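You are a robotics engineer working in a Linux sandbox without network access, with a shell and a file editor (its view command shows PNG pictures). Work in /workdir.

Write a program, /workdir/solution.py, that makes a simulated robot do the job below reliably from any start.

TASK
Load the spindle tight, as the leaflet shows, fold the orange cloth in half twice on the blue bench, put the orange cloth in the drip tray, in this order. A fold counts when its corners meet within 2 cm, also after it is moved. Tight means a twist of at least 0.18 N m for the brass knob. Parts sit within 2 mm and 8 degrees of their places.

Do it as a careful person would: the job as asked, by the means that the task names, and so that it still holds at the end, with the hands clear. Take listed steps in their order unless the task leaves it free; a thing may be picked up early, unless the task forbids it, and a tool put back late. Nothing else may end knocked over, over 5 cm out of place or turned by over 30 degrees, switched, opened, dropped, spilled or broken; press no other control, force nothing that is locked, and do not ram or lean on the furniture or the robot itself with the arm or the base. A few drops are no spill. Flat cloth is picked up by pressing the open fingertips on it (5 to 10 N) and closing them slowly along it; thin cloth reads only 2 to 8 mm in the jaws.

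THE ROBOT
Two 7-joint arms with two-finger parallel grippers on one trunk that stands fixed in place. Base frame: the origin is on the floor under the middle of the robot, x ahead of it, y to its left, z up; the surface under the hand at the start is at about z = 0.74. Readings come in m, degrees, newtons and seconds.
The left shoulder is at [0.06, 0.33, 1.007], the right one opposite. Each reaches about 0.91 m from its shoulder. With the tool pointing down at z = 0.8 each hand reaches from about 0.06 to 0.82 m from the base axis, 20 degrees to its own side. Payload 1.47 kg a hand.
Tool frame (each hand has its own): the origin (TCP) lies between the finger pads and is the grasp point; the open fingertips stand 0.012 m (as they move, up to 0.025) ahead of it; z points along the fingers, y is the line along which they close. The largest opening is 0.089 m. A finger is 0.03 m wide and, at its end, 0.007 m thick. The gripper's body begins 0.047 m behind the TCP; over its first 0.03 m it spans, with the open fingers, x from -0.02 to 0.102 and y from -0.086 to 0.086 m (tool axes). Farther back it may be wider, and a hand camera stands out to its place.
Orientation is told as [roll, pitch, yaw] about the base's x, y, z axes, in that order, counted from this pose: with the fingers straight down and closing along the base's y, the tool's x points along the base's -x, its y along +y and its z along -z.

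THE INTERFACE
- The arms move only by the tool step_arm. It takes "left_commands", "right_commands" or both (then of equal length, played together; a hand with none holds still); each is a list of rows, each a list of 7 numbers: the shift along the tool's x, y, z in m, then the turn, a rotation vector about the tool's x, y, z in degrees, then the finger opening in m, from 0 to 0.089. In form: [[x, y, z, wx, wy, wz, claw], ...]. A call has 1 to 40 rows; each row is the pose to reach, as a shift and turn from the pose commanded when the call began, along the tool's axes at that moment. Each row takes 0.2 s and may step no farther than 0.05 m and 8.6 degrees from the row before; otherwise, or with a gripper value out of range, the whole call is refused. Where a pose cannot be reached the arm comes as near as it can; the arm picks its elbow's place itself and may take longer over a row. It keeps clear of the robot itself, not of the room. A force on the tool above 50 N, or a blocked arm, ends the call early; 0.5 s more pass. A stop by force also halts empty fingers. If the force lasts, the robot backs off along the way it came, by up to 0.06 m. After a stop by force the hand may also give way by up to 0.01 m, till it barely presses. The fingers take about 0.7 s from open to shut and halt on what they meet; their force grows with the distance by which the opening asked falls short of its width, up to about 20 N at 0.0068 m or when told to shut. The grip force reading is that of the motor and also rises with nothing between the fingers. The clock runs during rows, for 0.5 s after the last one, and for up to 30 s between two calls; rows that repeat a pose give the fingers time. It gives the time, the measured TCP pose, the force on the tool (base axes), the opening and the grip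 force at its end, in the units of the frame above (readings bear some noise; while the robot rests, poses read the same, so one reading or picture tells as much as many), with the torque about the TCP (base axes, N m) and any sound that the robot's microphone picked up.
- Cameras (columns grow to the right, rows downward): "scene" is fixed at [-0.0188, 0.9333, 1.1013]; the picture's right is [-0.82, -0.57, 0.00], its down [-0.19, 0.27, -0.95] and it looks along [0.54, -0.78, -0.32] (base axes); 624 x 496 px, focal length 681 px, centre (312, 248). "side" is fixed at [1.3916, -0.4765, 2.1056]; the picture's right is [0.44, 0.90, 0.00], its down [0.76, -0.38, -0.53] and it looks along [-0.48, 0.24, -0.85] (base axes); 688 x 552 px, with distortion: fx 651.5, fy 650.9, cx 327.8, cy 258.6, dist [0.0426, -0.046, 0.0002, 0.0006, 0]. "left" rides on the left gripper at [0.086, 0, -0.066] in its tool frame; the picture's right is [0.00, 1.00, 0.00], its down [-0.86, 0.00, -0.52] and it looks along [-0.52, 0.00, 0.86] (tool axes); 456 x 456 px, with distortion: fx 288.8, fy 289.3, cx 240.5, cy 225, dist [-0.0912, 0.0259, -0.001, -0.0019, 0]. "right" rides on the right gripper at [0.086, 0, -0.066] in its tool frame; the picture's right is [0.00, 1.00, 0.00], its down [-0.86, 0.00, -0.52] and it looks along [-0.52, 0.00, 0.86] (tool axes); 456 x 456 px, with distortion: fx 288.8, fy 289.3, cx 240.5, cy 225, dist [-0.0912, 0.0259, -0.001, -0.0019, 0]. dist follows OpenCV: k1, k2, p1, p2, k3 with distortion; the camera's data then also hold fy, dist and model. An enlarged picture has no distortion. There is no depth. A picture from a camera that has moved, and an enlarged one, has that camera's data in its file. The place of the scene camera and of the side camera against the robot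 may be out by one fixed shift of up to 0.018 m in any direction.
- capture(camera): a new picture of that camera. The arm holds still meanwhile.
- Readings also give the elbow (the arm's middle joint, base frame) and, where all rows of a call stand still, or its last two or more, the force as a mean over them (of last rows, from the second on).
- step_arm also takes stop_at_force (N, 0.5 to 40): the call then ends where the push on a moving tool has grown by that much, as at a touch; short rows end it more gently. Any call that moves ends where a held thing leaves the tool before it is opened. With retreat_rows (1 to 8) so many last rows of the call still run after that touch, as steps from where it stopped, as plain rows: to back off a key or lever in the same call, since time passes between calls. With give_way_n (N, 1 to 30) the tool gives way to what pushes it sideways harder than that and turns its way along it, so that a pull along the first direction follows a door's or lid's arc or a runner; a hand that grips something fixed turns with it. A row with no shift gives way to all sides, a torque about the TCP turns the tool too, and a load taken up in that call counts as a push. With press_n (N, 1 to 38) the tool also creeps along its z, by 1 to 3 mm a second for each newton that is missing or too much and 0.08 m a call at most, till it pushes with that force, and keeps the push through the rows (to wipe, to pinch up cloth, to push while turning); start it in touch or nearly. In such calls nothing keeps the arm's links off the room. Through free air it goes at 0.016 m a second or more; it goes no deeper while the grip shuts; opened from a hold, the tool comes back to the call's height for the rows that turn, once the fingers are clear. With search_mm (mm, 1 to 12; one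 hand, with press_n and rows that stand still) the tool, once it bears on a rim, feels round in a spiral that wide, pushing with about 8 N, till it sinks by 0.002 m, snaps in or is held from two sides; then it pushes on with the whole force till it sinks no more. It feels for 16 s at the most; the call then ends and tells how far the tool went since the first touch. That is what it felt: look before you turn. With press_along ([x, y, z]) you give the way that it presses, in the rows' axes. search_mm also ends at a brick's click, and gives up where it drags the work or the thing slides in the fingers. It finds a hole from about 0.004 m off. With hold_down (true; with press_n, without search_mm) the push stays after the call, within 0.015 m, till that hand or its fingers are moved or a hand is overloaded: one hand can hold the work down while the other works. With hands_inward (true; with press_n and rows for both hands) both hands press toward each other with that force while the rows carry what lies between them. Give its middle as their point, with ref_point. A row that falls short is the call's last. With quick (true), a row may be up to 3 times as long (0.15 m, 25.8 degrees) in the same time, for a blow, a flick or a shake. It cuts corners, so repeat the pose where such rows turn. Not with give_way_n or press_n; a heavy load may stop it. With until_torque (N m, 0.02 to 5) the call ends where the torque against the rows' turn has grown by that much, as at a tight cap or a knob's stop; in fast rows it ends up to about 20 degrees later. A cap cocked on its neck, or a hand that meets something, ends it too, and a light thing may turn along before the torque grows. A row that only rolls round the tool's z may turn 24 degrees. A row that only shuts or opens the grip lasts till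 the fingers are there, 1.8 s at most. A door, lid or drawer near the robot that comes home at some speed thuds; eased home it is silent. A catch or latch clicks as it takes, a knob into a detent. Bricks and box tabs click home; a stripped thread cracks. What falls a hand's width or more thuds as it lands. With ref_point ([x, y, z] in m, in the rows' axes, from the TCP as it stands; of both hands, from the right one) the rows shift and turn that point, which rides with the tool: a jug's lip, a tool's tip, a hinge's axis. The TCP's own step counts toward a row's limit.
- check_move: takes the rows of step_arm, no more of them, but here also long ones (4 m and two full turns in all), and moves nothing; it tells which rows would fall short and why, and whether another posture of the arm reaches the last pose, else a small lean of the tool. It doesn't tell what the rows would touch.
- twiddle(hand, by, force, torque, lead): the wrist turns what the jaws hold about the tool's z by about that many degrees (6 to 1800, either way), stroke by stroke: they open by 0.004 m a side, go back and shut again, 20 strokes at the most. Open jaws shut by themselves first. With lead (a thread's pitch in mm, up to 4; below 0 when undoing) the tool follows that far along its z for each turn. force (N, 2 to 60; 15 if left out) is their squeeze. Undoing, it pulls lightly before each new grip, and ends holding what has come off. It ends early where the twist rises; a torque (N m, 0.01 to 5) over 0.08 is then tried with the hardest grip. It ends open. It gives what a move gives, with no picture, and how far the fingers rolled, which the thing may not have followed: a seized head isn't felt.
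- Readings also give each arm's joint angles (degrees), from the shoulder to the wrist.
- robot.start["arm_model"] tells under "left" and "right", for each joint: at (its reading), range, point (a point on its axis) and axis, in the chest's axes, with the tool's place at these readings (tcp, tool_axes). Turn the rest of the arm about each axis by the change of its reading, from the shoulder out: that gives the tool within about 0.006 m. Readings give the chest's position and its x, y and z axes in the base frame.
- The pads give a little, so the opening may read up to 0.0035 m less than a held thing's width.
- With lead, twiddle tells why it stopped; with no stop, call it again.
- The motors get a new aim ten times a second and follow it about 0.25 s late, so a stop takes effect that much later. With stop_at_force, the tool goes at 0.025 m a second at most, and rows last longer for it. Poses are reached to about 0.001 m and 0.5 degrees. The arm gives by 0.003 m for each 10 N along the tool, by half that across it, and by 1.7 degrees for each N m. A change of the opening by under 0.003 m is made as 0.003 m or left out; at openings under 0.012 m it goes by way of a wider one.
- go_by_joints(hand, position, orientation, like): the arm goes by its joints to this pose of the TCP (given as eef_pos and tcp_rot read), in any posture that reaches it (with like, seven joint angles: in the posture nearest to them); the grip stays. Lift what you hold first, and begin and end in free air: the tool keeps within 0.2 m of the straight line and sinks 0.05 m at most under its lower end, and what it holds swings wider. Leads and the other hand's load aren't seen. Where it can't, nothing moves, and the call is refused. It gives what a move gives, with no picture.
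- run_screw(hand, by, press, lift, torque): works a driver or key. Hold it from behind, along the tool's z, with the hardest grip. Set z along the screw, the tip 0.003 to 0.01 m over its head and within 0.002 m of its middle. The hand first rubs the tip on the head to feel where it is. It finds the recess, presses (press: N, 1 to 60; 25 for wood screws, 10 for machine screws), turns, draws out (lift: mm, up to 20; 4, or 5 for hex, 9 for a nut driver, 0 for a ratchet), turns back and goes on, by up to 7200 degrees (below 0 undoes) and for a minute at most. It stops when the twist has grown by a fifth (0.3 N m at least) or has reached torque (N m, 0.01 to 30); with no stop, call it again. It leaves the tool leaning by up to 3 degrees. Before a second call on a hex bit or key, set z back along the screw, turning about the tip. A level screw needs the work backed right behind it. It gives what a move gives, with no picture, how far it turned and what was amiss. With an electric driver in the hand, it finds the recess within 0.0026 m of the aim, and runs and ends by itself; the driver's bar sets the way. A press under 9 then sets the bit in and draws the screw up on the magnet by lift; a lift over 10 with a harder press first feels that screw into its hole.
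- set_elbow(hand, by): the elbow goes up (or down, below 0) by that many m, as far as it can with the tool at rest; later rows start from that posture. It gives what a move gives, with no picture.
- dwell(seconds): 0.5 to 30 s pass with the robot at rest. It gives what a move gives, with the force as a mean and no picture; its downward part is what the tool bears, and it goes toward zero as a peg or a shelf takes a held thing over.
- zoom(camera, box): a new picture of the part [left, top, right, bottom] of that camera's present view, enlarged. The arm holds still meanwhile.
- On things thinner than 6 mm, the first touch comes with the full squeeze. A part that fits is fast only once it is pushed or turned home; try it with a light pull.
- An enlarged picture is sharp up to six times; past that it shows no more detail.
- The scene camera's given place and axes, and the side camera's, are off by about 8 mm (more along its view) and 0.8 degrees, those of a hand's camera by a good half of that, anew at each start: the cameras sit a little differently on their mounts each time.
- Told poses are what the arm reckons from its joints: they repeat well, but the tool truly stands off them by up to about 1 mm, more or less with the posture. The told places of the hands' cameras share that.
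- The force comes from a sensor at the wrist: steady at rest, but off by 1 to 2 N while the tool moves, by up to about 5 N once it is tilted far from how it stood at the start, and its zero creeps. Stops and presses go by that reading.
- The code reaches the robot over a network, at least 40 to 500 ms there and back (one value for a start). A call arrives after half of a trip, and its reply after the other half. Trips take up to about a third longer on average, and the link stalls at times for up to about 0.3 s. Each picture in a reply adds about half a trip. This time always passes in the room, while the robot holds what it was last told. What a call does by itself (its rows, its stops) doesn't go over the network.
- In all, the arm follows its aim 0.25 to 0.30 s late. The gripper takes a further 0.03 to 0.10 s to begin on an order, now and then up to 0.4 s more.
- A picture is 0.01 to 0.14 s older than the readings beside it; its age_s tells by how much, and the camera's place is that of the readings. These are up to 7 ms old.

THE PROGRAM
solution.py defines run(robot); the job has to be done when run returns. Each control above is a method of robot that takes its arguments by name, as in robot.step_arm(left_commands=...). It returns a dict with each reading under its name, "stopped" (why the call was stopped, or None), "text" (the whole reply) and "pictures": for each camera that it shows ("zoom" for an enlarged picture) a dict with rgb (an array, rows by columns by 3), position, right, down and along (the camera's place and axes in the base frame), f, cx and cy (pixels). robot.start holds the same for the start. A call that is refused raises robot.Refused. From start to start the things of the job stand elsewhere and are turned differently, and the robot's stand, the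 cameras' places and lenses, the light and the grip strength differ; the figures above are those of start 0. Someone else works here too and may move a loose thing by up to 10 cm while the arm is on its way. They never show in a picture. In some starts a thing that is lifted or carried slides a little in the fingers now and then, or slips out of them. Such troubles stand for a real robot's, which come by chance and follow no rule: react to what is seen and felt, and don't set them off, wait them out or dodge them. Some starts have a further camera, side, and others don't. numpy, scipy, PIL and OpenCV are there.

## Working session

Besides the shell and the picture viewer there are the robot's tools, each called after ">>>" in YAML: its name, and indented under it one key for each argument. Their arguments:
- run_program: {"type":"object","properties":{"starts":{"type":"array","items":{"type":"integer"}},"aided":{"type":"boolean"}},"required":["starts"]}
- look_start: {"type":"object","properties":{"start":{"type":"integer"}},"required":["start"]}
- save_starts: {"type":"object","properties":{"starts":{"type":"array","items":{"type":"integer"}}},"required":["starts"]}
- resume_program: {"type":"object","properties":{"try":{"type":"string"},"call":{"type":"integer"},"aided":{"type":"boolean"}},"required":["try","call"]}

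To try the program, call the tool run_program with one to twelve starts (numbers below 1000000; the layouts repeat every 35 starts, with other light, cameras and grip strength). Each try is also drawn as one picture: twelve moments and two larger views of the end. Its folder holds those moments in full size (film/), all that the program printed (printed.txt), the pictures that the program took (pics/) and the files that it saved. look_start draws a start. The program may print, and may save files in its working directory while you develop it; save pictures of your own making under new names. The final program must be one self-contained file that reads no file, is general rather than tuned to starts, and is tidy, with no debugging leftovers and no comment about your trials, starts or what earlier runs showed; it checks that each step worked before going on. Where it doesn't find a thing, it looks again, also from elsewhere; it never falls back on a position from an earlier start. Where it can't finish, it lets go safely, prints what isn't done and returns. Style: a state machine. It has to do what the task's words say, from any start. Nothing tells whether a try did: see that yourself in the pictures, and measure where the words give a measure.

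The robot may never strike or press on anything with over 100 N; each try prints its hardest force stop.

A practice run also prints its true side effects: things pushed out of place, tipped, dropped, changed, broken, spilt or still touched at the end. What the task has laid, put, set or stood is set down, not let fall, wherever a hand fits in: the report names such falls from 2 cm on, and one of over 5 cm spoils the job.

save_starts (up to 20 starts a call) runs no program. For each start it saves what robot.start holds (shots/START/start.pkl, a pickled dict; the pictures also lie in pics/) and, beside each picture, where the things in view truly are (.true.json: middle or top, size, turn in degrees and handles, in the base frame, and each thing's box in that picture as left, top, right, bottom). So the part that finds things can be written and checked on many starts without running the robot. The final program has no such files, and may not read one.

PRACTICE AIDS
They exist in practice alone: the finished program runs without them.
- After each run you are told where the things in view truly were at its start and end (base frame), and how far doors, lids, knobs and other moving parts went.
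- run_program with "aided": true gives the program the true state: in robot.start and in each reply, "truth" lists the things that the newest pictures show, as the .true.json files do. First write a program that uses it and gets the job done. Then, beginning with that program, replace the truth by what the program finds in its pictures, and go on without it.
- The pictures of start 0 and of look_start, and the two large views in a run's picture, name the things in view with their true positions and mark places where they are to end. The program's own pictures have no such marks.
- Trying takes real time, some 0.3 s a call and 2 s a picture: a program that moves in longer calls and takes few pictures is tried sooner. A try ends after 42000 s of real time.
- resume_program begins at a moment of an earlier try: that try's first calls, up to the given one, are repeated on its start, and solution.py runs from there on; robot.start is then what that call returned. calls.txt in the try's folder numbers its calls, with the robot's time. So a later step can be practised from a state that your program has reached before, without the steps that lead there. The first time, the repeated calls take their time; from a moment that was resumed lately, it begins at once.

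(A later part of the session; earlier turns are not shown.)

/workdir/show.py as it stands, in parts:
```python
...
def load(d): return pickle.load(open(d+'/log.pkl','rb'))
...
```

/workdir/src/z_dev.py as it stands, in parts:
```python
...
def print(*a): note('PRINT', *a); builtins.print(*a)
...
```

```bash
cd /workdir && head -c 29000 src/d_job.py
```

```text
# ---------------------------------------------------------------------------------------------
# The job
# ---------------------------------------------------------------------------------------------

OUTLOOKS = (((0.56, 0.25), -31.0), ((0.36, 0.25), -12.0), ((0.62, 0.02), -31.0),
            ((0.52, 0.44), -22.0), ((0.36, -0.02), -12.0), ((0.56, -0.22), -31.0))
LOWEST_LEAN = -63.0


class Job:
    """A state machine: each state does one step, checks it and returns the next state."""

    def __init__(self, robot):
        self.arms = Arms(robot)
        self.eyes = Eyes(self.arms)
        self.calibrated = False
        self.views, self.loose, self.spindle, self.leaflet = [], [], None, None
        self.held, self.loaded, self.tight = None, 0, False
        self.cloth = Cloth(np.array([0.48, -0.07, BENCH]), 0.0, CLOTH_SIDE, CLOTH_SIDE)
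        self.folds, self.stowed = 0, False

    def run(self):
        state, failures, reached = self.wake, 0, None
        while state:
            progress = (self.loaded, self.tight, self.folds)
            failures, reached = failures * (progress == reached), progress
            try:
                state = state()
            except Trouble as trouble:
                print(f'{state.__name__}: {trouble}')
                failures += 1
                state = self.recover if failures < 6 else self.give_up

    def next_step(self):
        if not self.calibrated:
            return self.calibrate
        if self.held:
            return self.put_down
        if self.loaded < len(STACK):
            return self.fetch
        return self.inspect_cloth if self.tight else self.hold_base

    def recover(self):
        self.free_hands()
        return self.survey

    def give_up(self):
        for step in (self.free_hands, lambda: self.held and self.put_down()):
            try:
                step()
            except Trouble as trouble:
                print(f'letting go: {trouble}')
        missing = [(self.tight, 'the spindle is not loaded tight'),
                   (self.folds == 2, 'the cloth is not folded twice'),
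                   (self.stowed, 'the cloth is not in the drip tray')]
        print('Not done: ' + '; '.join(text for done, text in missing if not done) + '.')

    # ----- moving about -----

    @property
    def stack_top(self):
        return BENCH + DISC.height + sum(kind.height for kind in STACK[:self.loaded])

    def stack_distance(self, points):
        posts, top = [(0.005, SHAFT_TIP)], BENCH
        for kind in (DISC, *STACK[:self.loaded]):
            top += kind.height
            posts.append((kind.radius, top))
        apart = np.hypot(*(points - self.spindle.place)[:, :2].T)
        return min(np.maximum(apart - radius, points[:, 2] - top).min() for radius, top in posts)

    def clearance(self, pose, but=None):
        """The least distance between the hand and the things round it."""
        points = pose.outline()
        posts = [(thing.place, thing.kind.radius + 0.004 * (not thing.stands), BENCH + thing.height)
                 for thing in self.loose if thing is not but]
        posts += [(shoulder, 0.07, 1.1) for shoulder in self.arms.shoulder.values()]
        gaps = [np.maximum(np.hypot(*(points - place)[:, :2].T) - radius, points[:, 2] - top).min()
                for place, radius, top in posts]
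        if self.spindle and self.spindle is not but:
            gaps.append(self.stack_distance(points))
        return min(gaps + ([self.leaflet.distance(points)] if self.leaflet else []))

    def within_reach(self, hand, pose):
        return self.arms.reaches(hand, pose) and self.arms.reaches(hand, self.above(pose))

    def choose(self, poses, but=None, room=0.02):
        """The left hand's pose with the most room; of equally good ones, the easiest to get to."""
        def merit(pose):
            return (min(self.clearance(pose, but), room) - 2e-4 * abs(pose.lean)
                    - 1e-5 * abs(pose.yaw - self.arms.aim[LEFT].yaw))

        best = max((self.arms.wound(LEFT, pose) for pose in poses if self.within_reach(LEFT, pose)),
                   key=merit, default=None)
        if best is None or self.clearance(best, but) < 0:
            raise Trouble('there is no room for the hand')
        return best

    @staticmethod
    def above(pose, height=TRAVEL):
        tips = pose.point + pose.axes[:, 2] * finger_reach(pose.width)
        return pose.moved(UP * max(0.0, height - tips[2]))

    def travel(self, hand, goal):
        """Lifts the hand clear of everything and takes it over its goal."""
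        height = TRAVEL + (0.012 if self.held or self.loaded == len(STACK) else 0.0)
        self.arms.go(hand, self.above(self.arms.aim[hand], height),
                     self.above(self.arms.wound(hand, goal), height))

    def park(self, hand):
        shoulder = self.arms.shoulder[hand]
        return Pose(shoulder + [0.26, 0.12 * np.sign(shoulder[1]), 0.05], 180.0, 0.0,
                    self.arms.aim[hand].width)

    def come_in_low(self, hand, pose):
        """Swings the hand into the posture that holds it nearly level, above and short of a pose."""
        high = pose.moved(UP * 0.2)
        for back in (0.15, 0.1, 0.05, 0.0):
            if self.arms.reaches(hand, high.moved(direction(pose.yaw) * back)):
                break
        self.arms.swing(hand, high.moved(direction(pose.yaw) * back), wrist=-55)

    def leave_low(self, hand):
        """Takes the load off a nearly level hand, draws it back and swings it upright."""
        arms = self.arms
        for _ in range(6):
            arms.move(hand, arms.aim[hand].moved(UP * 0.007), step=0.004, hold=2)
            if arms.lift_force(hand) < 2.5:
                break
        arms.take_reading(hand)
        pose, back = arms.aim[hand], direction(arms.aim[hand].yaw)
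        arms.go(hand, pose.moved(UP * 0.008), pose.moved(UP * 0.015 + back * 0.05), step=0.012)
        arms.go(hand, pose.moved(UP * 0.2 + back * 0.08))
        arms.swing(hand, self.park(hand))

    def free_hands(self):
        """Lifts both hands into free air. A part stays in the fingers, anything else is let go."""
        arms = self.arms
        if self.held and not self.grips(self.held.width):
            self.held = None
        for hand in (LEFT, RIGHT):
            arms.take_reading(hand)
            if not (hand == LEFT and self.held):
                arms.grip(hand, min(arms.width(hand) + 0.016, 0.089))
            if arms.aim[hand].lean < -45:
                self.leave_low(hand)
            else:
                arms.move(hand, self.above(arms.aim[hand], TRAVEL + 0.012), step=0.02)
        self.travel(RIGHT, self.park(RIGHT))

    # ----- finding things -----

    def wake(self):
        for hand in (RIGHT, LEFT):
            self.arms.swing(hand, self.park(hand))
        return self.survey

    def overlook(self, hand, point, lean=-CAMERA_TILT):
        """A picture of the surroundings of a point, from high above it."""
        yaw = self.arms.azimuth(hand, point) + 180
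        sight = np.array([-np.sin(np.radians(CAMERA_TILT)), 0.0, np.cos(np.radians(CAMERA_TILT))])
        pose = Pose.placing(CAMERA_PLACE + 0.43 * sight, at(point, BENCH), yaw, lean,
                            self.arms.aim[hand].width if self.held else 0.089)
        for back in sorted(np.arange(-0.1, 0.3, 0.02), key=abs):
            if self.arms.reaches(hand, pose.moved(direction(yaw) * back)):
                self.travel(hand, pose.moved(direction(yaw) * back))
                return self.eyes.look(hand)
        raise Trouble('that place is out of sight')

    def missing(self):
        """The kinds of the parts that should lie loose on the bench and have not been seen."""
        kinds = list(STACK[self.loaded + bool(self.held):])
        for thing in self.loose:
            if thing.kind in kinds:
                kinds.remove(thing.kind)
        return kinds

    def is_new(self, view, spot):
        """Whether a spot is open to the eye and not taken by a known thing."""
        sight = view.sight_line(spot + UP * 0.01)
        return not (self.leaflet and self.leaflet.distance(sight) < 0.002
                    or self.spindle and self.stack_distance(sight) < 0.002
                    or any(np.linalg.norm(thing.place - spot) < thing.kind.radius + 0.008
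                           for thing in self.loose))

    def survey(self):
        """Looks the bench over, from further places for as long as something is missing."""
        known, self.views, self.loose, self.spindle = self.spindle, [], [], None
        for point, lean in OUTLOOKS:
            view = self.overlook(LEFT, point, lean)
            self.views.append(view)
            if len(self.views) == 1 or not self.leaflet:
                self.leaflet = find_leaflet(view, np.array([0.68, 0.23, BENCH])) or self.leaflet
            spots = find_spots(view, at(point, BENCH), 0.36)
            if known and not self.spindle:
                spots.insert(0, known.place)
            for spot in spots:
                if self.is_new(view, spot) and (self.missing() or not self.spindle):
                    thing = identify(self.eyes.close_up(LEFT, spot + UP * 0.01, 0.055), spot)
                    if thing and thing.kind is DISC:
                        self.spindle = thing
                        self.loose = [part for part in self.loose if self.stack_distance(
                            view.sight_line(part.centre)) > 0]
                    elif thing and thing.kind in self.missing():
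                        self.loose.append(thing)
            if self.spindle and self.leaflet and not self.missing():
                return self.next_step()
        if not (self.spindle and self.leaflet):
            raise Trouble('the spindle or its leaflet is nowhere to be seen')
        return self.next_step()

    def spot(self, thing, reach=0.012):
        """Looks closely at a thing and brings its place up to date."""
        view = self.eyes.close_up(LEFT, thing.centre, thing.kind.radius + reach + 0.015)
        found = (find_standing(view, thing.kind, thing.place, reach) if thing.axis[2]
                 else find_lying(view, [thing.kind], thing.place, reach))
        if not found or found.stands != thing.stands:
            raise Trouble(f'the {thing.kind.name} is not where it was')
        thing.place, thing.axis = found.place, found.axis
        return view

    def calibrate(self):
        """Finds how the left camera sits by turning it round a stator, high up and low down."""
        def poses(thing, height):
            azimuth = self.arms.azimuth(LEFT, thing.place)
            round_it = [Pose.tips(at(thing.place, height), azimuth + turn, 0.0, 0.03)
                        for turn in (70, 180, 290)]
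            return [pose for pose in round_it if self.within_reach(LEFT, pose)
                    and min(self.clearance(pose), self.clearance(self.above(pose))) > 0.02]

        low, sightings = BENCH + 0.055, []
        stator = max((thing for thing in self.loose if thing.kind in (LARGE, MEDIUM, SMALL) and thing.stands),
                     key=lambda thing: len(poses(thing, low)) + len(poses(thing, TRAVEL))
                     - abs(np.linalg.norm(thing.place - self.arms.shoulder[LEFT]) - 0.52), default=None)
        if not stator or len(poses(stator, TRAVEL)) < 2:
            raise Trouble('no stator stands free enough to set the camera by')
        for round_it in (poses(stator, TRAVEL), poses(stator, low)[::-1]):
            for pose in round_it:
                self.travel(LEFT, pose)
                self.arms.settle(LEFT, pose)
                sightings.append((self.spot(stator, 0.025), copy(stator)))
            stator.place = self.eyes.calibrate(LEFT, sightings)
        self.calibrated = True
        return self.survey

    # ----- loading the spindle -----

    def grips(self, width):
        return abs(self.arms.width(LEFT) - width) < 0.003

    def check_hold(self):
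        if not self.grips(self.held.width):
            raise Slipped(f'the {self.held.kind.name} has left the fingers')

    def foot(self):
        return self.arms.point(LEFT) + self.arms.axes(LEFT) @ self.held.foot

    def grasps(self, part, by_ends):
        """The poses that grip a part, with the fingers still open round it."""
        kind, yaws = part.kind, np.arange(0.0, 360.0, 10.0)
        width = kind.height if by_ends else 2 * kind.radius
        reach = finger_reach(width)
        if part.stands:
            # Leaning lets the shaft pass beside the palm while the stack is low.
            leans = [0.0] if kind is KNOB else [22.0] if self.stack_top < SHAFT_TIP - 0.07 else [0.0, 22.0]
            return [Pose.placing([0.0, 0.0, reach],
                                 part.place + UP * (0.011 if kind is KNOB else 0.0068 if lean else 0.003),
                                 yaw, lean, width + 0.016) for yaw, lean in product(yaws, leans)]
        if by_ends:
            return [Pose.placing([offset, 0.0, reach - 0.005], part.centre, heading(part.axis) + turn,
                                 0.0, width + 0.016) for offset, turn in product((-0.013, 0.013), (90, 270))]
        if kind is KNOB:
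            head = at(part.place + part.axis * KNOB_NECK_HEIGHT / 2, BENCH + kind.radius)
            return [Pose.placing([-0.003, 0.0, reach - 0.005], head, yaw, 18.0, width + 0.02)
                    for yaw in (yaws if part.axis[2] else [heading(part.axis) + 180])]
        return [Pose.placing([-0.007, 0.0, reach - 0.005], part.centre, heading(part.axis) + turn,
                             0.0, width + 0.02) for turn in (0, 180)]

    def fetch(self):
        """Picks up the next part. One that has fallen over is to be stood up, or first moved clear."""
        arms, kind = self.arms, STACK[self.loaded]
        options = [thing for thing in self.loose if thing.kind is kind]
        if not options:
            raise Trouble(f'the {kind.name} is nowhere to be seen')
        part = min(options, key=lambda thing: (thing.stands, np.linalg.norm(thing.place - self.spindle.place)))
        by_ends = not part.axis[2] and not any(self.within_reach(LEFT, pose) and self.clearance(pose, part) > 0.004
                                               for pose in self.grasps(part, False))
        width = kind.height if by_ends else 2 * kind.radius
        grasp = self.choose(self.grasps(part, by_ends), but=part)
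        self.travel(LEFT, grasp)
        for height in (0.025, 0.01):
            self.spot(part)
            grasp = min((arms.wound(LEFT, pose) for pose in self.grasps(part, by_ends)),
                        key=lambda pose: abs(pose.yaw - grasp.yaw) + abs(pose.lean - grasp.lean)
                        + np.linalg.norm(pose.point - grasp.point))
            arms.settle(LEFT, self.above(grasp, BENCH + part.height + height))
        if arms.move(LEFT, grasp, stop_at_force=6):
            raise Trouble('the fingers met something')
        arms.grip(LEFT, 0.0 if kind is KNOB else width - 0.008)
        if not self.grips(width):
            raise Trouble(f'the fingers missed the {kind.name}')
        foot, lean = part.place, grasp.lean
        if not (part.stands or by_ends):
            foot, lean = part.centre + direction(grasp.yaw) * kind.height / 2, lean - 90
        self.held = Hold(kind, width, arms.axes(LEFT).T @ (foot - arms.point(LEFT)) * [1, 0, 1], lean)
        self.loose.remove(part)
        arms.go(LEFT, self.above(arms.aim[LEFT], TRAVEL + 0.012), step=0.025)
        if not part.stands:
            return self.put_down
        return self.hold_base if kind is KNOB else self.thread

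    def carrying(self, place, height, yaw=None):
        """The pose that has the held part's foot at this height over a place."""
        aim = self.arms.aim[LEFT]
        return Pose.placing(self.held.foot, at(place, height), aim.yaw if yaw is None else yaw,
                            max(self.held.lean, LOWEST_LEAN), aim.width)

    def put_down(self):
        """Stands the held part on a free patch of the bench."""
        arms, poses = self.arms, []
        for place in grid(np.array([0.52, 0.25, BENCH]), 0.18, 0.03).reshape(-1, 3):
            patch = grid(place, 0.045, 0.005)
            if (any(view.sample(view.bench, patch).mean() > 0.97 for view in self.views)
                    and np.linalg.norm(place - self.spindle.place) > 0.11
                    and arms.reaches(LEFT, Pose.tips(at(place, TRAVEL), 180.0, 0.0, 0.04))):
                poses.append(self.carrying(place, BENCH, arms.azimuth(LEFT, place) + 180))
        pose = self.choose(poses, room=0.05)
        if pose.lean < -45:
            self.travel(LEFT, self.park(LEFT))
            self.come_in_low(LEFT, pose)
        self.travel(LEFT, pose)
        arms.go(LEFT, pose.moved(UP * 0.025), step=0.025, hold=1)
        if not arms.move(LEFT, pose.moved(-UP * 0.012), stop_at_force=2.5):
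            raise Trouble('the part did not touch down')
        self.check_hold()
        arms.grip(LEFT, self.held.width + 0.02)
        self.held = None
        return self.recover

    def line_up(self, yaw):
        """Brings the held part just over the tip of the shaft."""
        self.travel(LEFT, self.carrying(self.spindle.place, SHAFT_TIP, yaw))
        self.arms.settle(LEFT, self.carrying(self.spindle.place, SHAFT_TIP + 0.015))
        self.spot(self.spindle)

    def lower_to(self, height):
        """Lowers the held part straight down; tells whether it touched something."""
        touched = self.arms.move(LEFT, self.arms.aim[LEFT].moved(UP * (height - self.foot()[2])),
                                 stop_at_force=3.5)
        self.check_hold()
        return bool(touched)

    def feel_for_hole(self):
        aim = self.arms.aim[LEFT]
        self.arms.move(LEFT, aim, hold=3, press_n=5, search_mm=4, press_along=(aim.axes.T @ -UP).tolist())
        self.check_hold()

    def slide_down_shaft(self):
        self.arms.settle(LEFT, self.carrying(self.spindle.place, SHAFT_TIP + 0.005))
        for _ in range(4):
            if not self.lower_to(self.stack_top - 0.008):
                raise Trouble('the part found no seat')
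            if self.foot()[2] < self.stack_top + 0.009:
                return
            self.feel_for_hole()
            if self.foot()[2] > SHAFT_TIP - 0.001:
                break
        raise Trouble('the part does not go down the shaft')

    def thread(self):
        arms, kind = self.arms, self.held.kind
        seat = self.choose([self.carrying(self.spindle.place, self.stack_top, yaw)
                            for yaw in np.arange(0.0, 360.0, 10.0)], but=self.spindle)
        self.line_up(seat.yaw)
        try:
            self.slide_down_shaft()
        except Slipped:
            arms.grip(LEFT, 2 * kind.radius + 0.016)
            blocked = arms.move(LEFT, self.carrying(self.spindle.place, self.stack_top + 0.002), stop_at_force=4)
            arms.grip(LEFT, 2 * kind.radius - 0.006)
            if blocked or not self.grips(2 * kind.radius):
                raise
        arms.grip(LEFT, 2 * kind.radius + 0.012)
        self.held, self.loaded = None, self.loaded + 1
        arms.go(LEFT, self.above(arms.aim[LEFT]), step=0.025)
        return self.fetch

    def hold_base(self):
        """The right hand's fingertips press on the foot of the spindle, either side of the stack."""
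        arms = self.arms
        azimuth = arms.azimuth(RIGHT, self.spindle.place)
        self.travel(LEFT, self.choose([Pose.tips(at(self.spindle.place, TRAVEL), azimuth + turn, 0.0,
                                                 arms.aim[LEFT].width) for turn in (150, 180, 210)]))
        self.spot(self.spindle)
        ahead = direction(azimuth)
        hold = Pose.placing([-0.015, 0.0, finger_reach(0.054)],
                            at(self.spindle.place, BENCH + DISC.height) - ahead * 0.016,
                            azimuth + 180, LOWEST_LEAN - 1, 0.054)
        self.come_in_low(RIGHT, hold)
        arms.settle(RIGHT, hold.moved(UP * 0.008 - ahead * 0.07))
        self.spot(self.spindle, 0.003)
        if arms.move(RIGHT, hold.moved(UP * 0.008), stop_at_force=4):
            raise Trouble('the right hand met the stack')
        arms.move(RIGHT, hold.moved(-UP * 0.006), stop_at_force=3)
        if abs(arms.point(RIGHT)[2] - hold.point[2]) > 0.004:
            raise Trouble('the right hand missed the foot of the spindle')
        arms.move(RIGHT, arms.aim[RIGHT], hold=8, press_n=20, hold_down=True,
                  press_along=(hold.axes.T @ -UP).tolist())
        if arms.lift_force(RIGHT) < 12:
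            raise Trouble('the right hand does not hold the spindle down')
        return self.start_knob if self.held else self.screw_down

    def resists_pull(self, free):
        """Whether the knob stays on the shaft under a light pull."""
        arms, start, height = self.arms, self.arms.aim[LEFT], self.foot()[2]
        for rise in np.arange(0.003, 0.012, 0.002):
            arms.move(LEFT, start.moved(UP * rise), hold=2)
            self.check_hold()
            if self.foot()[2] > height + 0.003:
                return False
            if arms.lift_force(LEFT) < free - 3.5:
                arms.move(LEFT, start.moved(UP * 0.001))
                return True
        return False

    def start_knob(self):
        arms = self.arms
        for attempt in range(3):
            self.line_up(arms.azimuth(RIGHT, self.spindle.place) + 180)
            wound_up = arms.azimuth(LEFT, self.spindle.place) + 340
            for height in (0.015, 0.005):
                arms.settle(LEFT, self.carrying(self.spindle.place, SHAFT_TIP + height, wound_up))
            free = arms.lift_force(LEFT)
            if not self.lower_to(SHAFT_TIP - 0.01):
                raise Trouble('the knob missed the shaft')
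            if attempt:
                self.feel_for_hole()
            for _ in range(2):
                arms.move(LEFT, arms.aim[LEFT]._replace(yaw=arms.aim[LEFT].yaw - 150), press_n=4)
                self.check_hold()
            if self.resists_pull(free):
                self.spindle.place = at(self.foot(), BENCH)
                self.held, self.loaded = None, len(STACK)
                arms.grip(LEFT, 0.04)
                return self.screw_down
        raise Trouble('the knob does not take the thread')

    def twiddle(self, angle, torque, force):
        """Turns the knob in; tells whether the twist rose to `torque`."""
        arms, place = self.arms, self.spindle.place
        arms.go(LEFT, Pose.placing([0.0, 0.0, finger_reach(2 * KNOB.radius)], at(place, SHAFT_TIP + 0.006),
                                   arms.azimuth(LEFT, place) + 280, 0.0, 0.04))
        reply = arms.call('twiddle', hand=LEFT, by=angle, torque=torque, force=force, lead=THREAD_PITCH_MM)
        arms.take_reading(LEFT)
        arms.aim[LEFT] = arms.wound(LEFT, arms.aim[LEFT].opened(0.04))
        return 'rose to the torque' in (reply['stopped'] or '')

    def screw_down(self):
        arms = self.arms
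        if not (any(self.twiddle(1000, 0.1, 15) for _ in range(4))
                and any(self.twiddle(120, 0.21, 60) for _ in range(2))):
            raise Trouble('the knob does not come tight')
        self.twiddle(120, 0.3, 60)
        top = Pose.tips(at(self.spindle.place, self.stack_top), arms.aim[LEFT].yaw, 0.0, 0.006)
        arms.go(LEFT, top.opened(0.04).moved(UP * 0.018), top.moved(UP * 0.012), hold=3)
        arms.move(LEFT, top.moved(-UP * 0.005), stop_at_force=2.5)
        note('knob top', arms.point(LEFT)[2] - top.point[2])
        if arms.point(LEFT)[2] > top.point[2] + 0.0035:
            raise Trouble('the knob is stuck short of the stack')
        self.tight = True
        arms.go(LEFT, self.above(arms.aim[LEFT], TRAVEL + 0.03))
        self.leave_low(RIGHT)
        self.spot(self.spindle)
        return self.inspect_cloth

    # ----- folding the cloth -----

    def inspect_cloth(self):
        """Looks at the cloth and tells from its outline how far the folding has got."""
        stages = (((1, 1), self.fold_once), ((0.5, 1), self.fold_again), ((0.5, 0.5), self.stow))
        for lean in (-CAMERA_TILT, -22.0, -12.0):
            near = self.cloth.middle
            view = self.overlook(LEFT, near - 0.05 * direction(self.arms.azimuth(LEFT, near)), lean)
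            cloth = find_cloth(view, near, 0.002 * 2 ** self.folds)
            tag(view, 'cloth', cloth=cloth and tuple(cloth))
            if cloth:
                self.cloth = cloth
                for folds, (shares, step) in enumerate(stages):
                    if cloth.measures(*shares) and np.linalg.norm(cloth.middle - near) < 0.08:
                        self.folds = folds
                        return step
        raise Trouble('the cloth does not lie squarely')

    def pinch(self, poses, press, least, shift=np.zeros(3)):
        """Presses the open fingers on the cloth and shuts them slowly along it."""
        arms = self.arms
        for hand, pose in poses.items():
            self.travel(hand, pose)
        arms.sweep({hand: [pose.moved(UP * 0.03)] for hand, pose in poses.items()})
        for hand in poses:
            if not lies_as_seen(self.eyes.look(hand), self.cloth, 0.006 if hand == LEFT else 0.02):
                raise Trouble('the cloth is not where it was')
        arms.sweep({hand: [pose.moved(UP * 0.012)] for hand, pose in poses.items()})
        arms.play({hand: [arms.aim[hand]] for hand in poses}, hold=6, press_n=press)
        if arms.play({hand: [arms.aim[hand].moved(shift).opened(0.0)] for hand in poses},
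                     ramp=12, hold=2, press_n=press):
            arms.play({hand: [arms.aim[hand].opened(0.0)] for hand in poses}, hold=2)
        note('pinch', [arms.width(hand) for hand in poses])
        if min(arms.width(hand) for hand in poses) < least:
            raise Trouble('the fingers did not catch the cloth')

    def drape(self, grips, way, stations, width=0.0, **options):
        """Takes the fingertips through (distance along `way`, height) stations."""
        self.arms.sweep({hand: [Pose.tips(at(point + way * far, BENCH + high), yaw, lean, 0.0).opened(width)
                                for far, high in stations]
                         for hand, (point, yaw, lean) in grips.items()}, **options)

    def fold_once(self):
        """Lifts the cloth by its middle line, so that it hangs double, and lays it down that way."""
        arms, cloth = self.arms, self.cloth
        ahead, left, middle = cloth.ahead, cloth.left, cloth.middle
        poses = {hand: Pose.tips(middle + left * side * (cloth.width / 2 - 0.016), cloth.yaw + 90 * side, 0.0, 0.04)
                 for hand, side in ((LEFT, 1), (RIGHT, -1))}
        self.pinch(poses, 7, 0.0012)
        crease = np.clip(0.41 - middle[0], -0.13, -0.03)
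        grips = {hand: (middle + ahead * crease + left * side * 0.131, arms.aim[hand].yaw, 0.0)
                 for hand, side in ((LEFT, 1), (RIGHT, -1))}
        self.drape(grips, -ahead, [(crease, 0.156)], step=0.02)
        self.drape(grips, -ahead, [(-0.178, 0.158)], step=0.02, hold=2)
        self.drape(grips, -ahead, [(-0.035, 0.02), (0.0, 0.008)], step=0.015)
        self.drape(grips, -ahead, [(0.01, 0.008), (0.03, 0.011)], width=0.02, ramp=3)
        arms.sweep({hand: [self.above(arms.aim[hand].opened(0.03))] for hand in grips})
        self.travel(RIGHT, self.park(RIGHT))
        self.cloth = cloth._replace(middle=middle + ahead * (crease + CLOTH_SIDE / 4))
        return self.inspect_cloth

    def fold_again(self):
        """The same across the strip: both hands lift its middle line, both layers together."""
        cloth = self.cloth
        edge = cloth.middle + cloth.ahead * cloth.length / 2
        points = {LEFT: edge - cloth.ahead * 0.143, RIGHT: edge}
        poses = {LEFT: Pose.tips(points[LEFT], cloth.yaw, 18.0, 0.04),
                 RIGHT: Pose.tips(points[RIGHT], cloth.yaw + 180, 18.0, 0.04)}
        self.pinch(poses, 5, 0.003)
        grips = {hand: (points[hand] + cloth.left * 0.04, self.arms.aim[hand].yaw, 18.0) for hand in poses}
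        way = -cloth.left
        self.drape(grips, way, [(0.04, 0.16)], step=0.02)
        self.drape(grips, way, [(-0.02, 0.16), (-0.10, 0.16)], step=0.02, hold=3)
        self.drape(grips, way, [(-0.08, 0.135), (-0.026, 0.12), (0.034, 0.06), (0.075, 0.015)], step=0.012)
        self.drape(grips, way, [(0.075, 0.015)], width=0.022, hold=1)
        self.drape(grips, way, [(0.105, 0.025), (0.115, 0.15)], width=0.022, step=0.015)
        self.travel(RIGHT, self.park(RIGHT))
        self.cloth = cloth._replace(middle=cloth.middle + cloth.left * 0.04)
        return self.inspect_cloth

    def see_tray(self):
        near = np.array([0.5, -0.42, BENCH])
        for lean in (-CAMERA_TILT, -22.0, -12.0):
            view = self.overlook(RIGHT, near - [0.04, 0.0, 0.0], lean)
            tray = find_tray(view, near)
            tag(view, 'tray', tray=tray)
            if tray and np.linalg.norm(tray[0] - near) < 0.12
```

```bash
cd /workdir && tail -c +28700 src/d_job.py; cat src/z_dev.py; cat src/s_cal.py; cat mk2; cat bld; cat lg
```

```text
near = np.array([0.5, -0.42, BENCH])
        for lean in (-CAMERA_TILT, -22.0, -12.0):
            view = self.overlook(RIGHT, near - [0.04, 0.0, 0.0], lean)
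            tray = find_tray(view, near)
            tag(view, 'tray', tray=tray)
            if tray and np.linalg.norm(tray[0] - near) < 0.12:
                return tray
            near = tray[0] if tray else near
        raise Trouble('the drip tray is nowhere to be seen')

    def stow(self):
        """Draws the folded cloth by its crease over the tray's rim."""
        arms, cloth = self.arms, self.cloth
        self.travel(LEFT, self.park(LEFT))
        centre, turn = self.see_tray()
        left, yaw = cloth.left, cloth.yaw + 180
        start = cloth.middle - left * (cloth.width / 2 - 0.03)
        self.pinch({RIGHT: Pose.tips(start - left * 0.02, yaw, 0.0, 0.04)}, 4, 0.003, shift=left * 0.02)
        way = direction(turn - 90)
        end = centre + way * 0.05
        pull = 0.4 * np.linalg.norm(end - start)
        knots = np.array([start, start - left * pull * 0.5, end - way * pull * 1.3, end])
        path = []
        for t in np.linspace(0, 1, 12):
            point = np.array([(1 - t) ** 3, 3 * (1 - t) ** 2 * t, 3 * (1 - t) * t * t, t ** 3]) @ knots
            path.append(arms.wound(RIGHT, Pose.tips(at(point, BENCH + min(0.05, 0.026 + t * 0.6)),
                                                    yaw + (turn + 180 - yaw) * min(1, 1.5 * t), 0.0, 0.0)))
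        arms.go(RIGHT, *path, step=0.015)
        down = Pose.tips(at(end + way * 0.01, BENCH + 0.02), path[-1].yaw, 0.0, 0.0)
        arms.go(RIGHT, down, step=0.01)
        arms.grip(RIGHT, 0.03)
        arms.go(RIGHT, down.opened(0.03).moved(way * 0.02 + UP * 0.02))
        self.cloth = cloth._replace(middle=centre)
        return self.inspect_tray

    def inspect_tray(self):
        near = self.cloth.middle
        view = self.overlook(RIGHT, near - 0.04 * direction(self.arms.azimuth(RIGHT, near)))
        tray, cloth = find_tray(view, near), find_cloth(view, near, 0.012)
        tag(view, 'cloth', cloth=cloth and tuple(cloth), tray=tray)
        if not (tray and cloth):
            raise Trouble('the cloth is not to be seen in the tray')
        self.cloth = cloth
        corners = np.array([cloth.middle + cloth.ahead * cloth.length * a + cloth.left * cloth.width * b
                            for a, b in product((-0.5, 0.5), repeat=2)])
        sides = np.array([direction(tray[1]), direction(tray[1] + 90)])
        note('in tray', np.abs((corners - tray[0]) @ sides.T).max())
        if np.abs((corners - tray[0]) @ sides.T).max() > TRAY_SIDE / 2:
            raise Trouble('the cloth hangs over the rim of the tray')
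        self.stowed = True
        if not cloth.measures(0.5, 0.5):
            self.folds = 0
            return self.give_up
        print('The spindle is loaded tight and the folded cloth lies in the drip tray.')
        return None


def run(robot):
    Job(robot).run()


import pickle, traceback, builtins
np.set_printoptions(precision=4, suppress=True, linewidth=200)
LOG = open('dbg.txt', 'w'); TRACE = open('trace.txt', 'w'); PICS = []; STATE = {}
NAMES = {'dipping spindle': DISC, 'white spacer': SPACER, 'large stator': LARGE, 'medium stator': MEDIUM, 'small stator': SMALL, 'brass knob': KNOB}
def note(*a): builtins.print(*[round(float(x), 4) if isinstance(x, (float, np.floating)) else x for x in a], file=LOG, flush=True)
def print(*a): note('PRINT', *a); builtins.print(*a)
def mm(x): return np.round(np.asarray(x, float) * 1000, 1).tolist()
def tag(view, name, **k):
    view.picture['log'].update(tag=name, **k); T = view.picture.get('truth') or []
    if name == 'cloth' and k['cloth']:
        c = Cloth(*k['cloth']); s = f'cloth {np.round(c.middle[:2], 3)} yaw {c.yaw:.0f} size {mm([c.length, c.width])}'
        for t in T:
            if t['name'] == 'orange cloth':
                C = (np.array(t['own_corners']) - c.middle) @ np.array([c.ahead, c.left]).T; D = np.linalg.norm(np.array(t['own_corners'])[:, None] - np.array(t['own_corners']), axis=2)
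                s += f' own {np.round(C * 1000).astype(int).tolist()} near {np.sort(D, 1)[:, 1].max() * 1000:.0f} far {D.max() * 1000:.0f}'
        note(s)
    if k.get('tray'):
        for t in T:
            if t['name'] == 'drip tray' and 'centre' in t: note('tray', np.round(k['tray'][0][:2], 3), k['tray'][1], 'err', mm((k['tray'][0] - t['centre'])[:2]), round((k['tray'][1] - t['yaw'] + 45) % 90 - 45))
class Spy:
    def __init__(s, robot): s.r = robot; s.start = robot.start; s.Refused = robot.Refused; s.n = 0; s.last = robot.start
    def __getattr__(s, name):
        def call(**k):
            try: r = getattr(s.r, name)(**k)
            except s.Refused as e: note('REFUSED', name, str(e)[:300]); raise
            s.n += 1
            if 'left_eef_pos' in r:
                s.last = r
                for h in ('left', 'right'):
                    if h + '_commands' in k or k.get('hand') == h: builtins.print(s.n, r['time_s'], name, h[0], len(k.get(h + '_commands', [])), {a: b for a, b in k.items() if a in ('press_n', 'stop_at_force', 'search_mm')} or '', r[h + '_eef_pos'], r[h + '_tcp_rot'], r[h + '_wrist_force'], r[h + '_gripper_width'], r[h + '_grip_force'], [round(x) for x in r[h + '_joint angles']], (r['stopped'] or '')[:40], file=TRACE, flush=True)
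            if r.get('stopped') and 'as much as was asked' not in r['stopped'] and name != 'twiddle': note('  !', s.n, r['stopped'][:120])
            if name == 'twiddle': note('  twiddle', k['by'], k['torque'], r.get('fingers rolled'), (r['stopped'] or '')[-28:], round(r['left_joint angles'][6]))
            for x in r['text'].split('\n'):
                if x.startswith('sound') or 'heard' in x or 'microphone' in x: note('  sound', s.n, x[:100])
            if 'search_mm' in k: note('  search', s.n, [x for x in r['text'].split('\n') if not x.startswith(('left_', 'right_', 'time_s', 'chest')) and 'joints allow' not in x])
            if name in ('capture', 'zoom'):
                p = r['pictures'][k['camera'] if name == 'capture' else 'zoom']; p['truth'] = r.get('truth')
                e = dict(n=s.n, cam=k['camera'], kind_of=name, box=k.get('box'), state=STATE.get('state'), fix=STATE['job'].eyes.fix[k['camera']].copy() if k['camera'] in (LEFT, RIGHT) else None, pic={a: b for a, b in p.items() if a not in ('rgb', 'truth')}, png=cv2.imencode('.png', p['rgb'])[1], truth=r.get('truth'),
                         read={a: b for a, b in s.last.items() if a.startswith(('left', 'right'))}); PICS.append(e); p['log'] = e
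            return r
        return call
def nearest(T, kind, place): return min((t for t in T or [] if NAMES.get(t['name']) is kind), key=lambda t: np.linalg.norm((t['centre'] - place)[:2]), default=None)
def traced(f):
    def g(self):
        STATE['state'] = f.__name__; note(f'[{self.arms.robot.n}]', f.__name__, self.arms.reply['time_s']); r = f(self)
        if f.__name__ == 'calibrate': x = self.eyes.fix[LEFT]; note('fix', mm(x[:3]), np.round(np.degrees(x[3:]), 2))
        if f.__name__ == 'survey':
            T = [t for v in self.views for t in v.picture['truth'] or []]; E = [(th, nearest(T, th.kind, th.place)) for th in self.loose + [self.spindle]]
            note('seen', len(self.views), 'views', len(self.loose), 'missing', [k.name for k in self.missing()], 'maxerr', max([round(1000 * np.linalg.norm((th.place - t['centre'])[:2])) for th, t in E if t] + [0]), [(th.kind.name, np.round(th.place[:2], 3), np.round(th.axis, 2), t and t['tilt']) for th, t in E if not th.stands or t and 10 < t['tilt'] < 170] or '')
        return r
    g.__name__ = f.__name__; return g
for _n in ('wake recover give_up survey calibrate fetch put_down thread hold_base start_knob screw_down inspect_cloth fold_once fold_again stow inspect_tray spread').split():
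    if hasattr(Job, _n): setattr(Job, _n, traced(getattr(Job, _n)))
_spot, _identify, _slide = Job.spot, identify, Job.slide_down_shaft
def spot(self, thing, reach=0.012):
    guess = thing.place.copy(); n = len(PICS)
    try: return _spot(self, thing, reach)
    finally:
        e = PICS[-1]; e.update(tag='locate', kind=thing.kind.name, guess=guess, found=thing.place.copy(), axis=thing.axis); t = nearest(e['truth'], thing.kind, guess)
        if t and self.calibrated:
            err = (thing.place - t['centre'])[:2]; STATE.setdefault('errs', []).append(np.linalg.norm(err))
            if np.linalg.norm(err) > 0.002: note('  spot err', e['n'], thing.kind.name, mm(err))
        if self.held and e['truth']:
            t = min((t for t in e['truth'] if NAMES.get(t['name']) is self.held.kind and t['centre'][2] > 0.85), key=lambda t: np.linalg.norm(t['centre'] - self.foot()), default=None)
            if t:
                err = np.array(t['centre']) - UP * self.held.kind.height / 2 - self.foot()
                if np.linalg.norm(err) > 0.0025 or t['tilt'] > 2: note('  held err', mm(err), t['tilt'])
Job.spot = spot
def identify(view, guess):
    r = _identify(view, guess); view.picture['log'].update(tag='identify', guess=guess, kind=r and r.kind.name); return r
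def slide(self):
    _slide(self); STATE.setdefault('seats', []).append(self.foot()[2] - self.stack_top)
Job.slide_down_shaft = slide
def run(robot):
    spy = Spy(robot); job = STATE['job'] = Job(spy)
    try: (START(job) if 'START' in globals() else job.run())
    except Exception:
        note('\n'.join(x for x in traceback.format_exc().split('\n') if x.strip(' ~^'))[-400:])
    note('seats', mm(STATE.get('seats', [])), 'spot errs', mm(np.percentile(STATE.get('errs', [0]), [50, 100])), 'time', job.arms.reply['time_s'], 'pics', len(PICS))
    pickle.dump(PICS, open('log.pkl', 'wb'))
def START(job):
    state = job.wake
    while state.__name__ != 'fetch': state = state()
    job.loaded = 0; job.tight = True
    job.inspect_cloth(); job.travel(LEFT, job.park(LEFT)); job.see_tray()
#!/bin/bash
# mk2 START events...: runs the mock and prints the log compactly
cd /workdir; python3 dev/mock.py "$@" | tail -1; awk '/^\[/{printf "%s ",substr($2,1,7);next}/twiddle|pinch/{next}{print substr($0,1,220)}' /tmp/mock/dbg.txt
#!/bin/bash
# bld file...: joins src files into solution.py
cd /workdir; f=""; for a in "$@"; do f="$f src/$a.py"; done; cat $f > solution.py; python3 -m py_compile solution.py
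#!/usr/bin/env python3
"""lg RUN [grep-out regex]: compact debug logs"""
import sys,glob,re
for d in sorted(glob.glob(f'/workdir/runs/{sys.argv[1]}_start*'),key=lambda d:int(d.split('start')[1])):
    print('##',d.split('start')[1]); st=''
    for l in open(d+'/dbg.txt'):
        l=l.rstrip()
        if l.startswith('['): st=l.split(' ')[0]+l.split(' ')[1][:6]; continue
        if len(sys.argv)>2 and re.search(sys.argv[2],l): continue
        print(st,l[:200]); st=''
```

```bash
cd /workdir && cat dev/mock.py; cat /tmp/mock/dbg.txt | head -60
```

```text
"""Crude stand-in for the robot, only to exercise the program's logic: python3 dev/mock.py START [event...]"""
import sys,os,pickle,json,numpy as np,cv2
from scipy.spatial.transform import Rotation as Ro
os.makedirs('/tmp/mock',exist_ok=True); os.chdir('/tmp/mock')
G={'__name__':'solution'}; exec(compile(open('/workdir/solution.py').read(),'/workdir/solution.py','exec'),G)
UP=np.array([0,0,1.]); B=0.74; D=G['direction']; reach=G['finger_reach']
NAMES={'dipping spindle':'DISC','white spacer':'SPACER','large stator':'LARGE','medium stator':'MEDIUM','small stator':'SMALL','brass knob':'KNOB'}
class P:
    def __init__(s,name,c): s.name=name; s.k=G[NAMES[name]]; s.c=np.array([c[0],c[1],B+s.k.height/2]); s.a=UP.copy(); s.on=False
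    def low(s): return s.c[2]-abs(s.a[2])*s.k.height/2-np.sqrt(max(0,1-s.a[2]**2))*s.k.radius
class Mock:
    class Refused(Exception): pass
    def __init__(s,n,events):
        s.start=pickle.load(open(f'/workdir/shots/{n}/start.pkl','rb')); s.ev=events; s.t=0; s.grasps=0; s.tw=0; s.press=0
        T={}
        for cam in ('side','scene','right','left'):
            f=f'/workdir/shots/{n}/pics/000_{cam}.true.json'
            if os.path.exists(f):
                for t in json.load(open(f))['things']:
                    if 'centre' in t: T[(t['name'],tuple(t['centre']))]=t
        T=list(T.values()); s.parts=[P(t['name'],t['centre']) for t in T if t['name'] in NAMES]; s.sp=[p for p in s.parts if p.name=='dipping spindle'][0]
        g=lambda n,d: ([t for t in T if t['name']==n] or [d])[0]
        t=g('leaflet',dict(centre=[.85,.25,0],yaw=-90)); s.ln=D(t['yaw']+90); s.le=np.r_[t['centre'][:2],B]-s.ln*0.0965
        t=g('drip tray',dict(centre=[.5,-.45,0],yaw=-80)); s.tray=(np.r_[t['centre'][:2],B+.02],t['yaw'])
        s.cloth=[np.r_[g('orange cloth',0)['centre'][:2],B+.002],4.,.297,.286]; s.pinched=False
        s.p={h:np.array(s.start[h+'_eef_pos']) for h in ('left','right')}; s.A={h:G['tool_axes'](*s.start[h+'_tcp_rot']) for h in s.p}; s.w={h:.0888 for h in s.p}; s.held=None; s.f={h:0 for h in s.p}; s.engaged=False
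    def reply(s,stopped=None,**k):
        s.t+=1; r=dict(stopped=stopped,text='',time_s=s.t,pictures={},**k)
        for h in s.p: r.update({h+'_eef_pos':s.p[h].round(4).tolist(),h+'_tcp_rot':Ro.from_matrix(s.A[h]@np.diag([-1.,1,-1])).as_euler('xyz',degrees=True).round(1).tolist(),h+'_gripper_width':s.w[h],h+'_wrist_force':[0,0,s.f[h]],h+'_wrist_torque':[0,0,0],h+'_grip_force':0,h+'_joint angles':[0]*7})
        return r
    def event(s,name):
        for e in s.ev:
            if e.startswith(f'{name}{s.grasps}'): s.ev.remove(e); return e
    def support(s,c,me=None):
        if np.linalg.norm((c-s.sp.c)[:2])<0.006: return max(p.c[2]+p.k.height/2 for p in s.parts if p is not me and (p.on or p is s.sp))
        return B
    def drop(s):
        p=s.held; s.held=None; z=s.support(p.c,p); p.on=z>B
        if p.on: p.c[:2]=s.sp.c[:2]
        p.a=UP*np.sign(p.a[2]) if abs(p.a[2])>0.7 else G['unit'](p.a*[1,1,0]); p.c[2]+=z-p.low()
    def put(s,h,p,A):
        s.p[h],s.A[h]=p,A
        if h=='left' and s.held: s.held.c=p+A@s.rel[0]; s.held.a=A@s.rel[1]
    def step_arm(s,stop_at_force=None,press_n=None,hold_down=None,**k):
        C={h:k[h+'_commands'] for h in s.p if h+'_commands' in k}; base={h:(s.p[h].copy(),s.A[h].copy()) for h in C}
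        for h in C:
            R=np.array([[0]*7]+C[h]); assert 1<=len(C[h])<=40
            if np.linalg.norm(np.diff(R[:,:3],axis=0),axis=1).max()>0.05 or max(np.degrees((Ro.from_rotvec(a,degrees=True).inv()*Ro.from_rotvec(b,degrees=True)).magnitude()) for a,b in zip(R[:-1,3:6],R[1:,3:6]))>8.6 or not 0<=R[:,6].min()<=R[:,6].max()<=0.089: raise s.Refused('row too long')
        for i in range(len(C[h])):
            for h in C:
                row=np.array(C[h][i]); p=base[h][0]+base[h][1]@row[:3]; A=base[h][1]@Ro.from_rotvec(row[3:6],degrees=True).as_matrix(); old=s.p[h]; s.f[h]=20 if hold_down else 0
                if s.engaged and h=='left' and s.held and p[2]>old[2]: s.f[h]=-5; p=old
                s.put(h,p,A); w=row[6]; tip=p+A[:,2]*reach(s.w[h])
                if h=='left' and s.held:
                    q=s.held
                    if w>s.w[h]+0.002: s.drop(); s.engaged=False; s.w[h]=w; continue
                    e=q.low()>B+0.05 and s.event('slip') or q.low()<0.83 and s.support(q.c,q)>B and s.event('shaft')
                    if e:
                        if 'lie' in e: q.a=D(40); q.c+=[0.02,0.03,0]
                        if 'flip' in e: q.a=-UP
                        if 'leaf' in e: q.a=np.cross(UP,s.ln); q.c=s.le-s.ln*0.58*q.k.radius-q.a*0.1
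                        s.drop(); s.w[h]=w; return s.reply('the held thing left the tool')
                    z=s.support(q.c,q); z=0.8485 if q.name=='brass knob' and z>B else z
                    if q.low()<z-1e-6 and stop_at_force: s.put(h,p+UP*(z-q.low()),A); s.engaged=z==0.8485; return s.reply('as much as was asked')
                    continue
                if stop_at_force and p[2]<old[2]:
                    z=B+0.008+0.0135 if h=='right' else s.support(tip) if s.w[h]<0.01 else B
                    if tip[2]<z: s.put(h,p+UP*(z-tip[2]),A); return s.reply('as much as was asked')
                for q in s.parts if h=='left' else []:
                    l=A.T@(q.c-tip)
                    if q is not s.sp and abs(l[1])<0.01 and abs(l[0])<0.016:
                        if -0.05>l[2] or l[2]>0.002:
                            if 0<l[2]<0.05 and not q.on and s.event('move'): q.c+=[-0.03,0.04,0]
                            continue
                        size=q.k.height if abs(A[:,1]@q.a)>0.8 else 2*q.k.radius
                        if w<size and l[2]>-0.017: s.held=q; q.on=False; q.c-=A[:,1]*l[1]; s.rel=(A.T@(q.c-p),A.T@q.a); w=size; s.grasps+=1
                if press_n and w<0.004 and tip[2]<B+0.03: w=0.0045; s.pinched=True
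                if s.pinched and w<0.004: w=0.0045
                if s.pinched and w>0.015 and not press_n:
                    s.pinched=False; c=s.cloth
                    if c[2]>0.2: c[2]/=2; c[0][0]=0.46
                    elif c[3]>0.2: c[3]/=2; c[0][1]+=0.04
                    else: s.cloth=[s.tray[0]-UP*0.008,s.tray[1],c[2],c[3]]
                s.w[h]=w
        return s.reply()
    def go_by_joints(s,hand,position,orientation,like): s.put(hand,np.array(position),G['tool_axes'](*orientation)); return s.reply()
    def twiddle(s,**k): s.tw+=1; return s.reply('the twist at the wrist rose to the torque asked for' if s.tw>1 else None)
    def dwell(s,**k): return s.reply()
    def picture(s,h,f,cx,cy):
        sin,cos=np.sin(np.radians(31.1)),np.cos(np.radians(31.1)); M=s.A[h]@np.array([[0,1,0],[-cos,0,-sin],[-sin,0,cos]]).T
        pic=dict(position=s.p[h]+s.A[h]@[.086,0,-.066],right=M[:,0],down=M[:,1],along=M[:,2],f=f,cx=cx,cy=cy); v=G['View'](pic,np.array([.003,-.002,.006,.005,-.004,.003]))
        im=np.full((456,456,3),110,np.uint8)
        def poly(X,col):
            X=np.vstack([np.linspace(a,b,12 if len(X)<9 else 1) for a,b in zip(X,np.roll(X,1,0))]); X=X[(X-v.centre)@v.axes[:,2]>0.02]
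            if len(X)>2: cv2.fillConvexPoly(im,cv2.convexHull(np.round(v.pixels(X)*16).astype(np.int32)),col,cv2.LINE_AA,4)
        def rect(c,yaw,a,b): return np.array([c+D(yaw)*i*a/2+D(yaw+90)*j*b/2 for i,j in ((1,1),(1,-1),(-1,-1),(-1,1))])
        def circ(c,a,r): u=G['unit'](np.cross(a,[.3,.5,.8])); t=np.linspace(0,2*np.pi,48)[:,None]; return c+r*(np.cos(t)*u+np.sin(t)*np.cross(a,u))
        for x in np.arange(.25,.95,.1):
            for y in np.arange(-.65,.55,.1): poly(rect(np.array([x,y,B]),0,.104,.104),(125,160,185))
        poly(rect(s.tray[0],s.tray[1],.225,.225),(190,190,190)); poly(rect(*s.cloth),(235,135,60))
        l=np.cross(UP,s.ln)*.21; up=s.ln*.153+UP*.265; poly(np.array([s.le+l,s.le-l,s.le-l+up,s.le+l+up]),(225,222,215))
        for q in sorted(s.parts,key=lambda q:q.c[2]):
            k=q.k; e=q.a*k.height/2; side,top={'w':((200,200,195),(240,240,235)),'d':((90,90,95),(200,200,200)),'b':((150,120,30),(235,200,80))}.get(q.name[0],((35,40,45),(120,85,60)))
            up=np.sign((v.centre-q.c)@q.a); lo=q.c-e+q.a*0.009*(q.name[0]=='b'); poly(np.vstack([circ(lo,q.a,k.radius),circ(q.c+e,q.a,k.radius)]),side)
            if q.name[0]=='b' and (up<0 or not q.a[2]): poly(np.vstack([circ(lo,q.a,.0085),circ(q.c-e,q.a,.0085)]),(120,100,30))
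            rings=((0.0121,),(.0042,.0085))[int(up<0)] if q.name[0]=='b' else k.rings if q.name[0] in 'wd' else (*k.rings,k.radius)
            for r in rings[::-1]: poly(circ(q.c+e*up,q.a,r),(30,30,30) if r<0.005 else top if r==rings[-1] else (210,210,210))
        poly(np.vstack([circ(np.r_[s.sp.c[:2],max(.7480,min(.85,s.support(s.sp.c)))],UP,.004),circ(np.r_[s.sp.c[:2],.85],UP,.004)]),(150,150,150))
        pic['rgb']=np.clip(im+np.random.normal(0,2,im.shape),0,255).astype(np.uint8); return pic
    def truth(s): return [dict(name=p.name,centre=p.c.copy(),tilt=round(np.degrees(np.arccos(np.clip(p.a[2],-1,1))))) for p in s.parts]
    def capture(s,camera): r=s.reply(truth=s.truth()); r['pictures'][camera]=s.picture(camera,288.8,240.5,225); return r
    def zoom(s,camera,box):
        assert 0<=box[0]<box[2]<=456 and 0<=box[1]<box[3]<=456,box
        z=456/(box[2]-box[0]); r=s.reply(truth=s.truth()); r['pictures']['zoom']=s.picture(camera,288.8*z,(240.5-box[0])*z,(225-box[1])*z); return r
m=Mock(int(sys.argv[1]),sys.argv[2:]); G['run'](m)
print('stack',[p.name for p in sorted(m.parts,key=lambda p:p.c[2]) if p.on],'unused events',m.ev)
[0] wake 0.0
[2] survey 2
seen 6 views 6 missing ['large stator'] maxerr 218 
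[29] calibrate 29
fix [2.5, -0.7, 9.0] [ 0.73 -0.08 -0.06]
[47] survey 47
seen 6 views 6 missing ['large stator'] maxerr 214 
[85] fetch 85
[93] thread 93
[100] fetch 100
PRINT fetch: the large stator is nowhere to be seen
[100] recover 100
[105] survey 105
seen 6 views 5 missing ['large stator'] maxerr 187 
[141] fetch 141
PRINT fetch: the large stator is nowhere to be seen
[141] recover 141
[146] survey 146
seen 6 views 5 missing ['large stator'] maxerr 187 
[181] fetch 181
PRINT fetch: the large stator is nowhere to be seen
[181] recover 181
[186] survey 186
seen 6 views 5 missing ['large stator'] maxerr 187 
[220] fetch 220
PRINT fetch: the large stator is nowhere to be seen
[220] recover 220
[225] survey 225
seen 6 views 5 missing ['large stator'] maxerr 187 
[259] fetch 259
PRINT fetch: the large stator is nowhere to be seen
[259] recover 259
[264] survey 264
seen 6 views 5 missing ['large stator'] maxerr 187 
[299] fetch 299
PRINT fetch: the large stator is nowhere to be seen
[299] give_up 299
PRINT Not done: the spindle is not loaded tight; the cloth is not folded twice; the cloth is not in the drip tray.
seats [0.0] spot errs [0.8, 0.8] time 304 pics 206
```

```bash
cd /workdir && cat show.py; python3 - <<'E'
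import pickle,cv2,numpy as np
L=pickle.load(open('/tmp/mock/log.pkl','rb'))
for e in L[:12]: print(e['n'],e['kind_of'],e.get('tag'),e.get('kind'),e.get('guess'))
print([(t['name'],t['centre'].round(3)) for t in L[0]['truth']])
ims=[cv2.resize(cv2.imdecode(e['png'],1)[:,:,::-1],(300,300)) for e in L[:8]]
cv2.imwrite('v.png',np.vstack([np.hstack(ims[:4]),np.hstack(ims[4:])]))
E
```

```text
import sys,pickle,cv2,numpy as np,glob
def load(d): return pickle.load(open(d+'/log.pkl','rb'))
def img(e): return cv2.imdecode(e['png'],1)[...,::-1].copy()
def mont(ims,cols,S,name='v.png'):
    ims=[cv2.resize(i,(S,int(S*i.shape[0]/i.shape[1])),interpolation=cv2.INTER_AREA) for i in ims]; H=max(i.shape[0] for i in ims)
    ims=[np.vstack([i,np.zeros((H-i.shape[0],S,3),np.uint8)]) for i in ims]
    while len(ims)%cols: ims.append(ims[0]*0)
    cv2.imwrite(name,np.vstack([np.hstack(ims[i:i+cols]) for i in range(0,len(ims),cols)]))
if __name__=='__main__':
    ims=[]
    for d in sorted(glob.glob('runs/'+sys.argv[1])):
        L=load(d)
        for e in eval(sys.argv[2]):
            i=img(e); cv2.putText(i,f"{d.split('start')[1]}:{e['n']}",(4,26),0,0.9,(0,255,255),2); ims.append(i)
    mont(ims,int(sys.argv[3]),int(sys.argv[4]))
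4 capture None None None
5 zoom identify knob [0.344 0.408 0.74 ]
6 zoom identify spacer [0.404 0.254 0.74 ]
7 zoom identify small stator [0.42  0.334 0.74 ]
8 zoom identify spacer [0.624 0.208 0.74 ]
9 zoom identify spindle [0.554 0.13  0.74 ]
10 zoom identify medium stator [0.466 0.134 0.74 ]
11 zoom identify spacer [0.638 0.12  0.74 ]
12 zoom identify spacer [0.562 0.408 0.74 ]
13 zoom identify None [0.288 0.61  0.74 ]
15 capture None None None
16 zoom identify spacer [0.564 0.408 0.74 ]
[('dipping spindle', array([0.558, 0.13 , 0.744])), ('white spacer', array([0.641, 0.12 , 0.747])), ('large stator', array([0.415, 0.253, 0.75 ])), ('white spacer', array([0.626, 0.206, 0.747])), ('medium stator', array([0.47 , 0.134, 0.748])), ('white spacer', array([0.566, 0.404, 0.747])), ('small stator', array([0.426, 0.331, 0.747])), ('brass knob', array([0.355, 0.401, 0.752]))]
```

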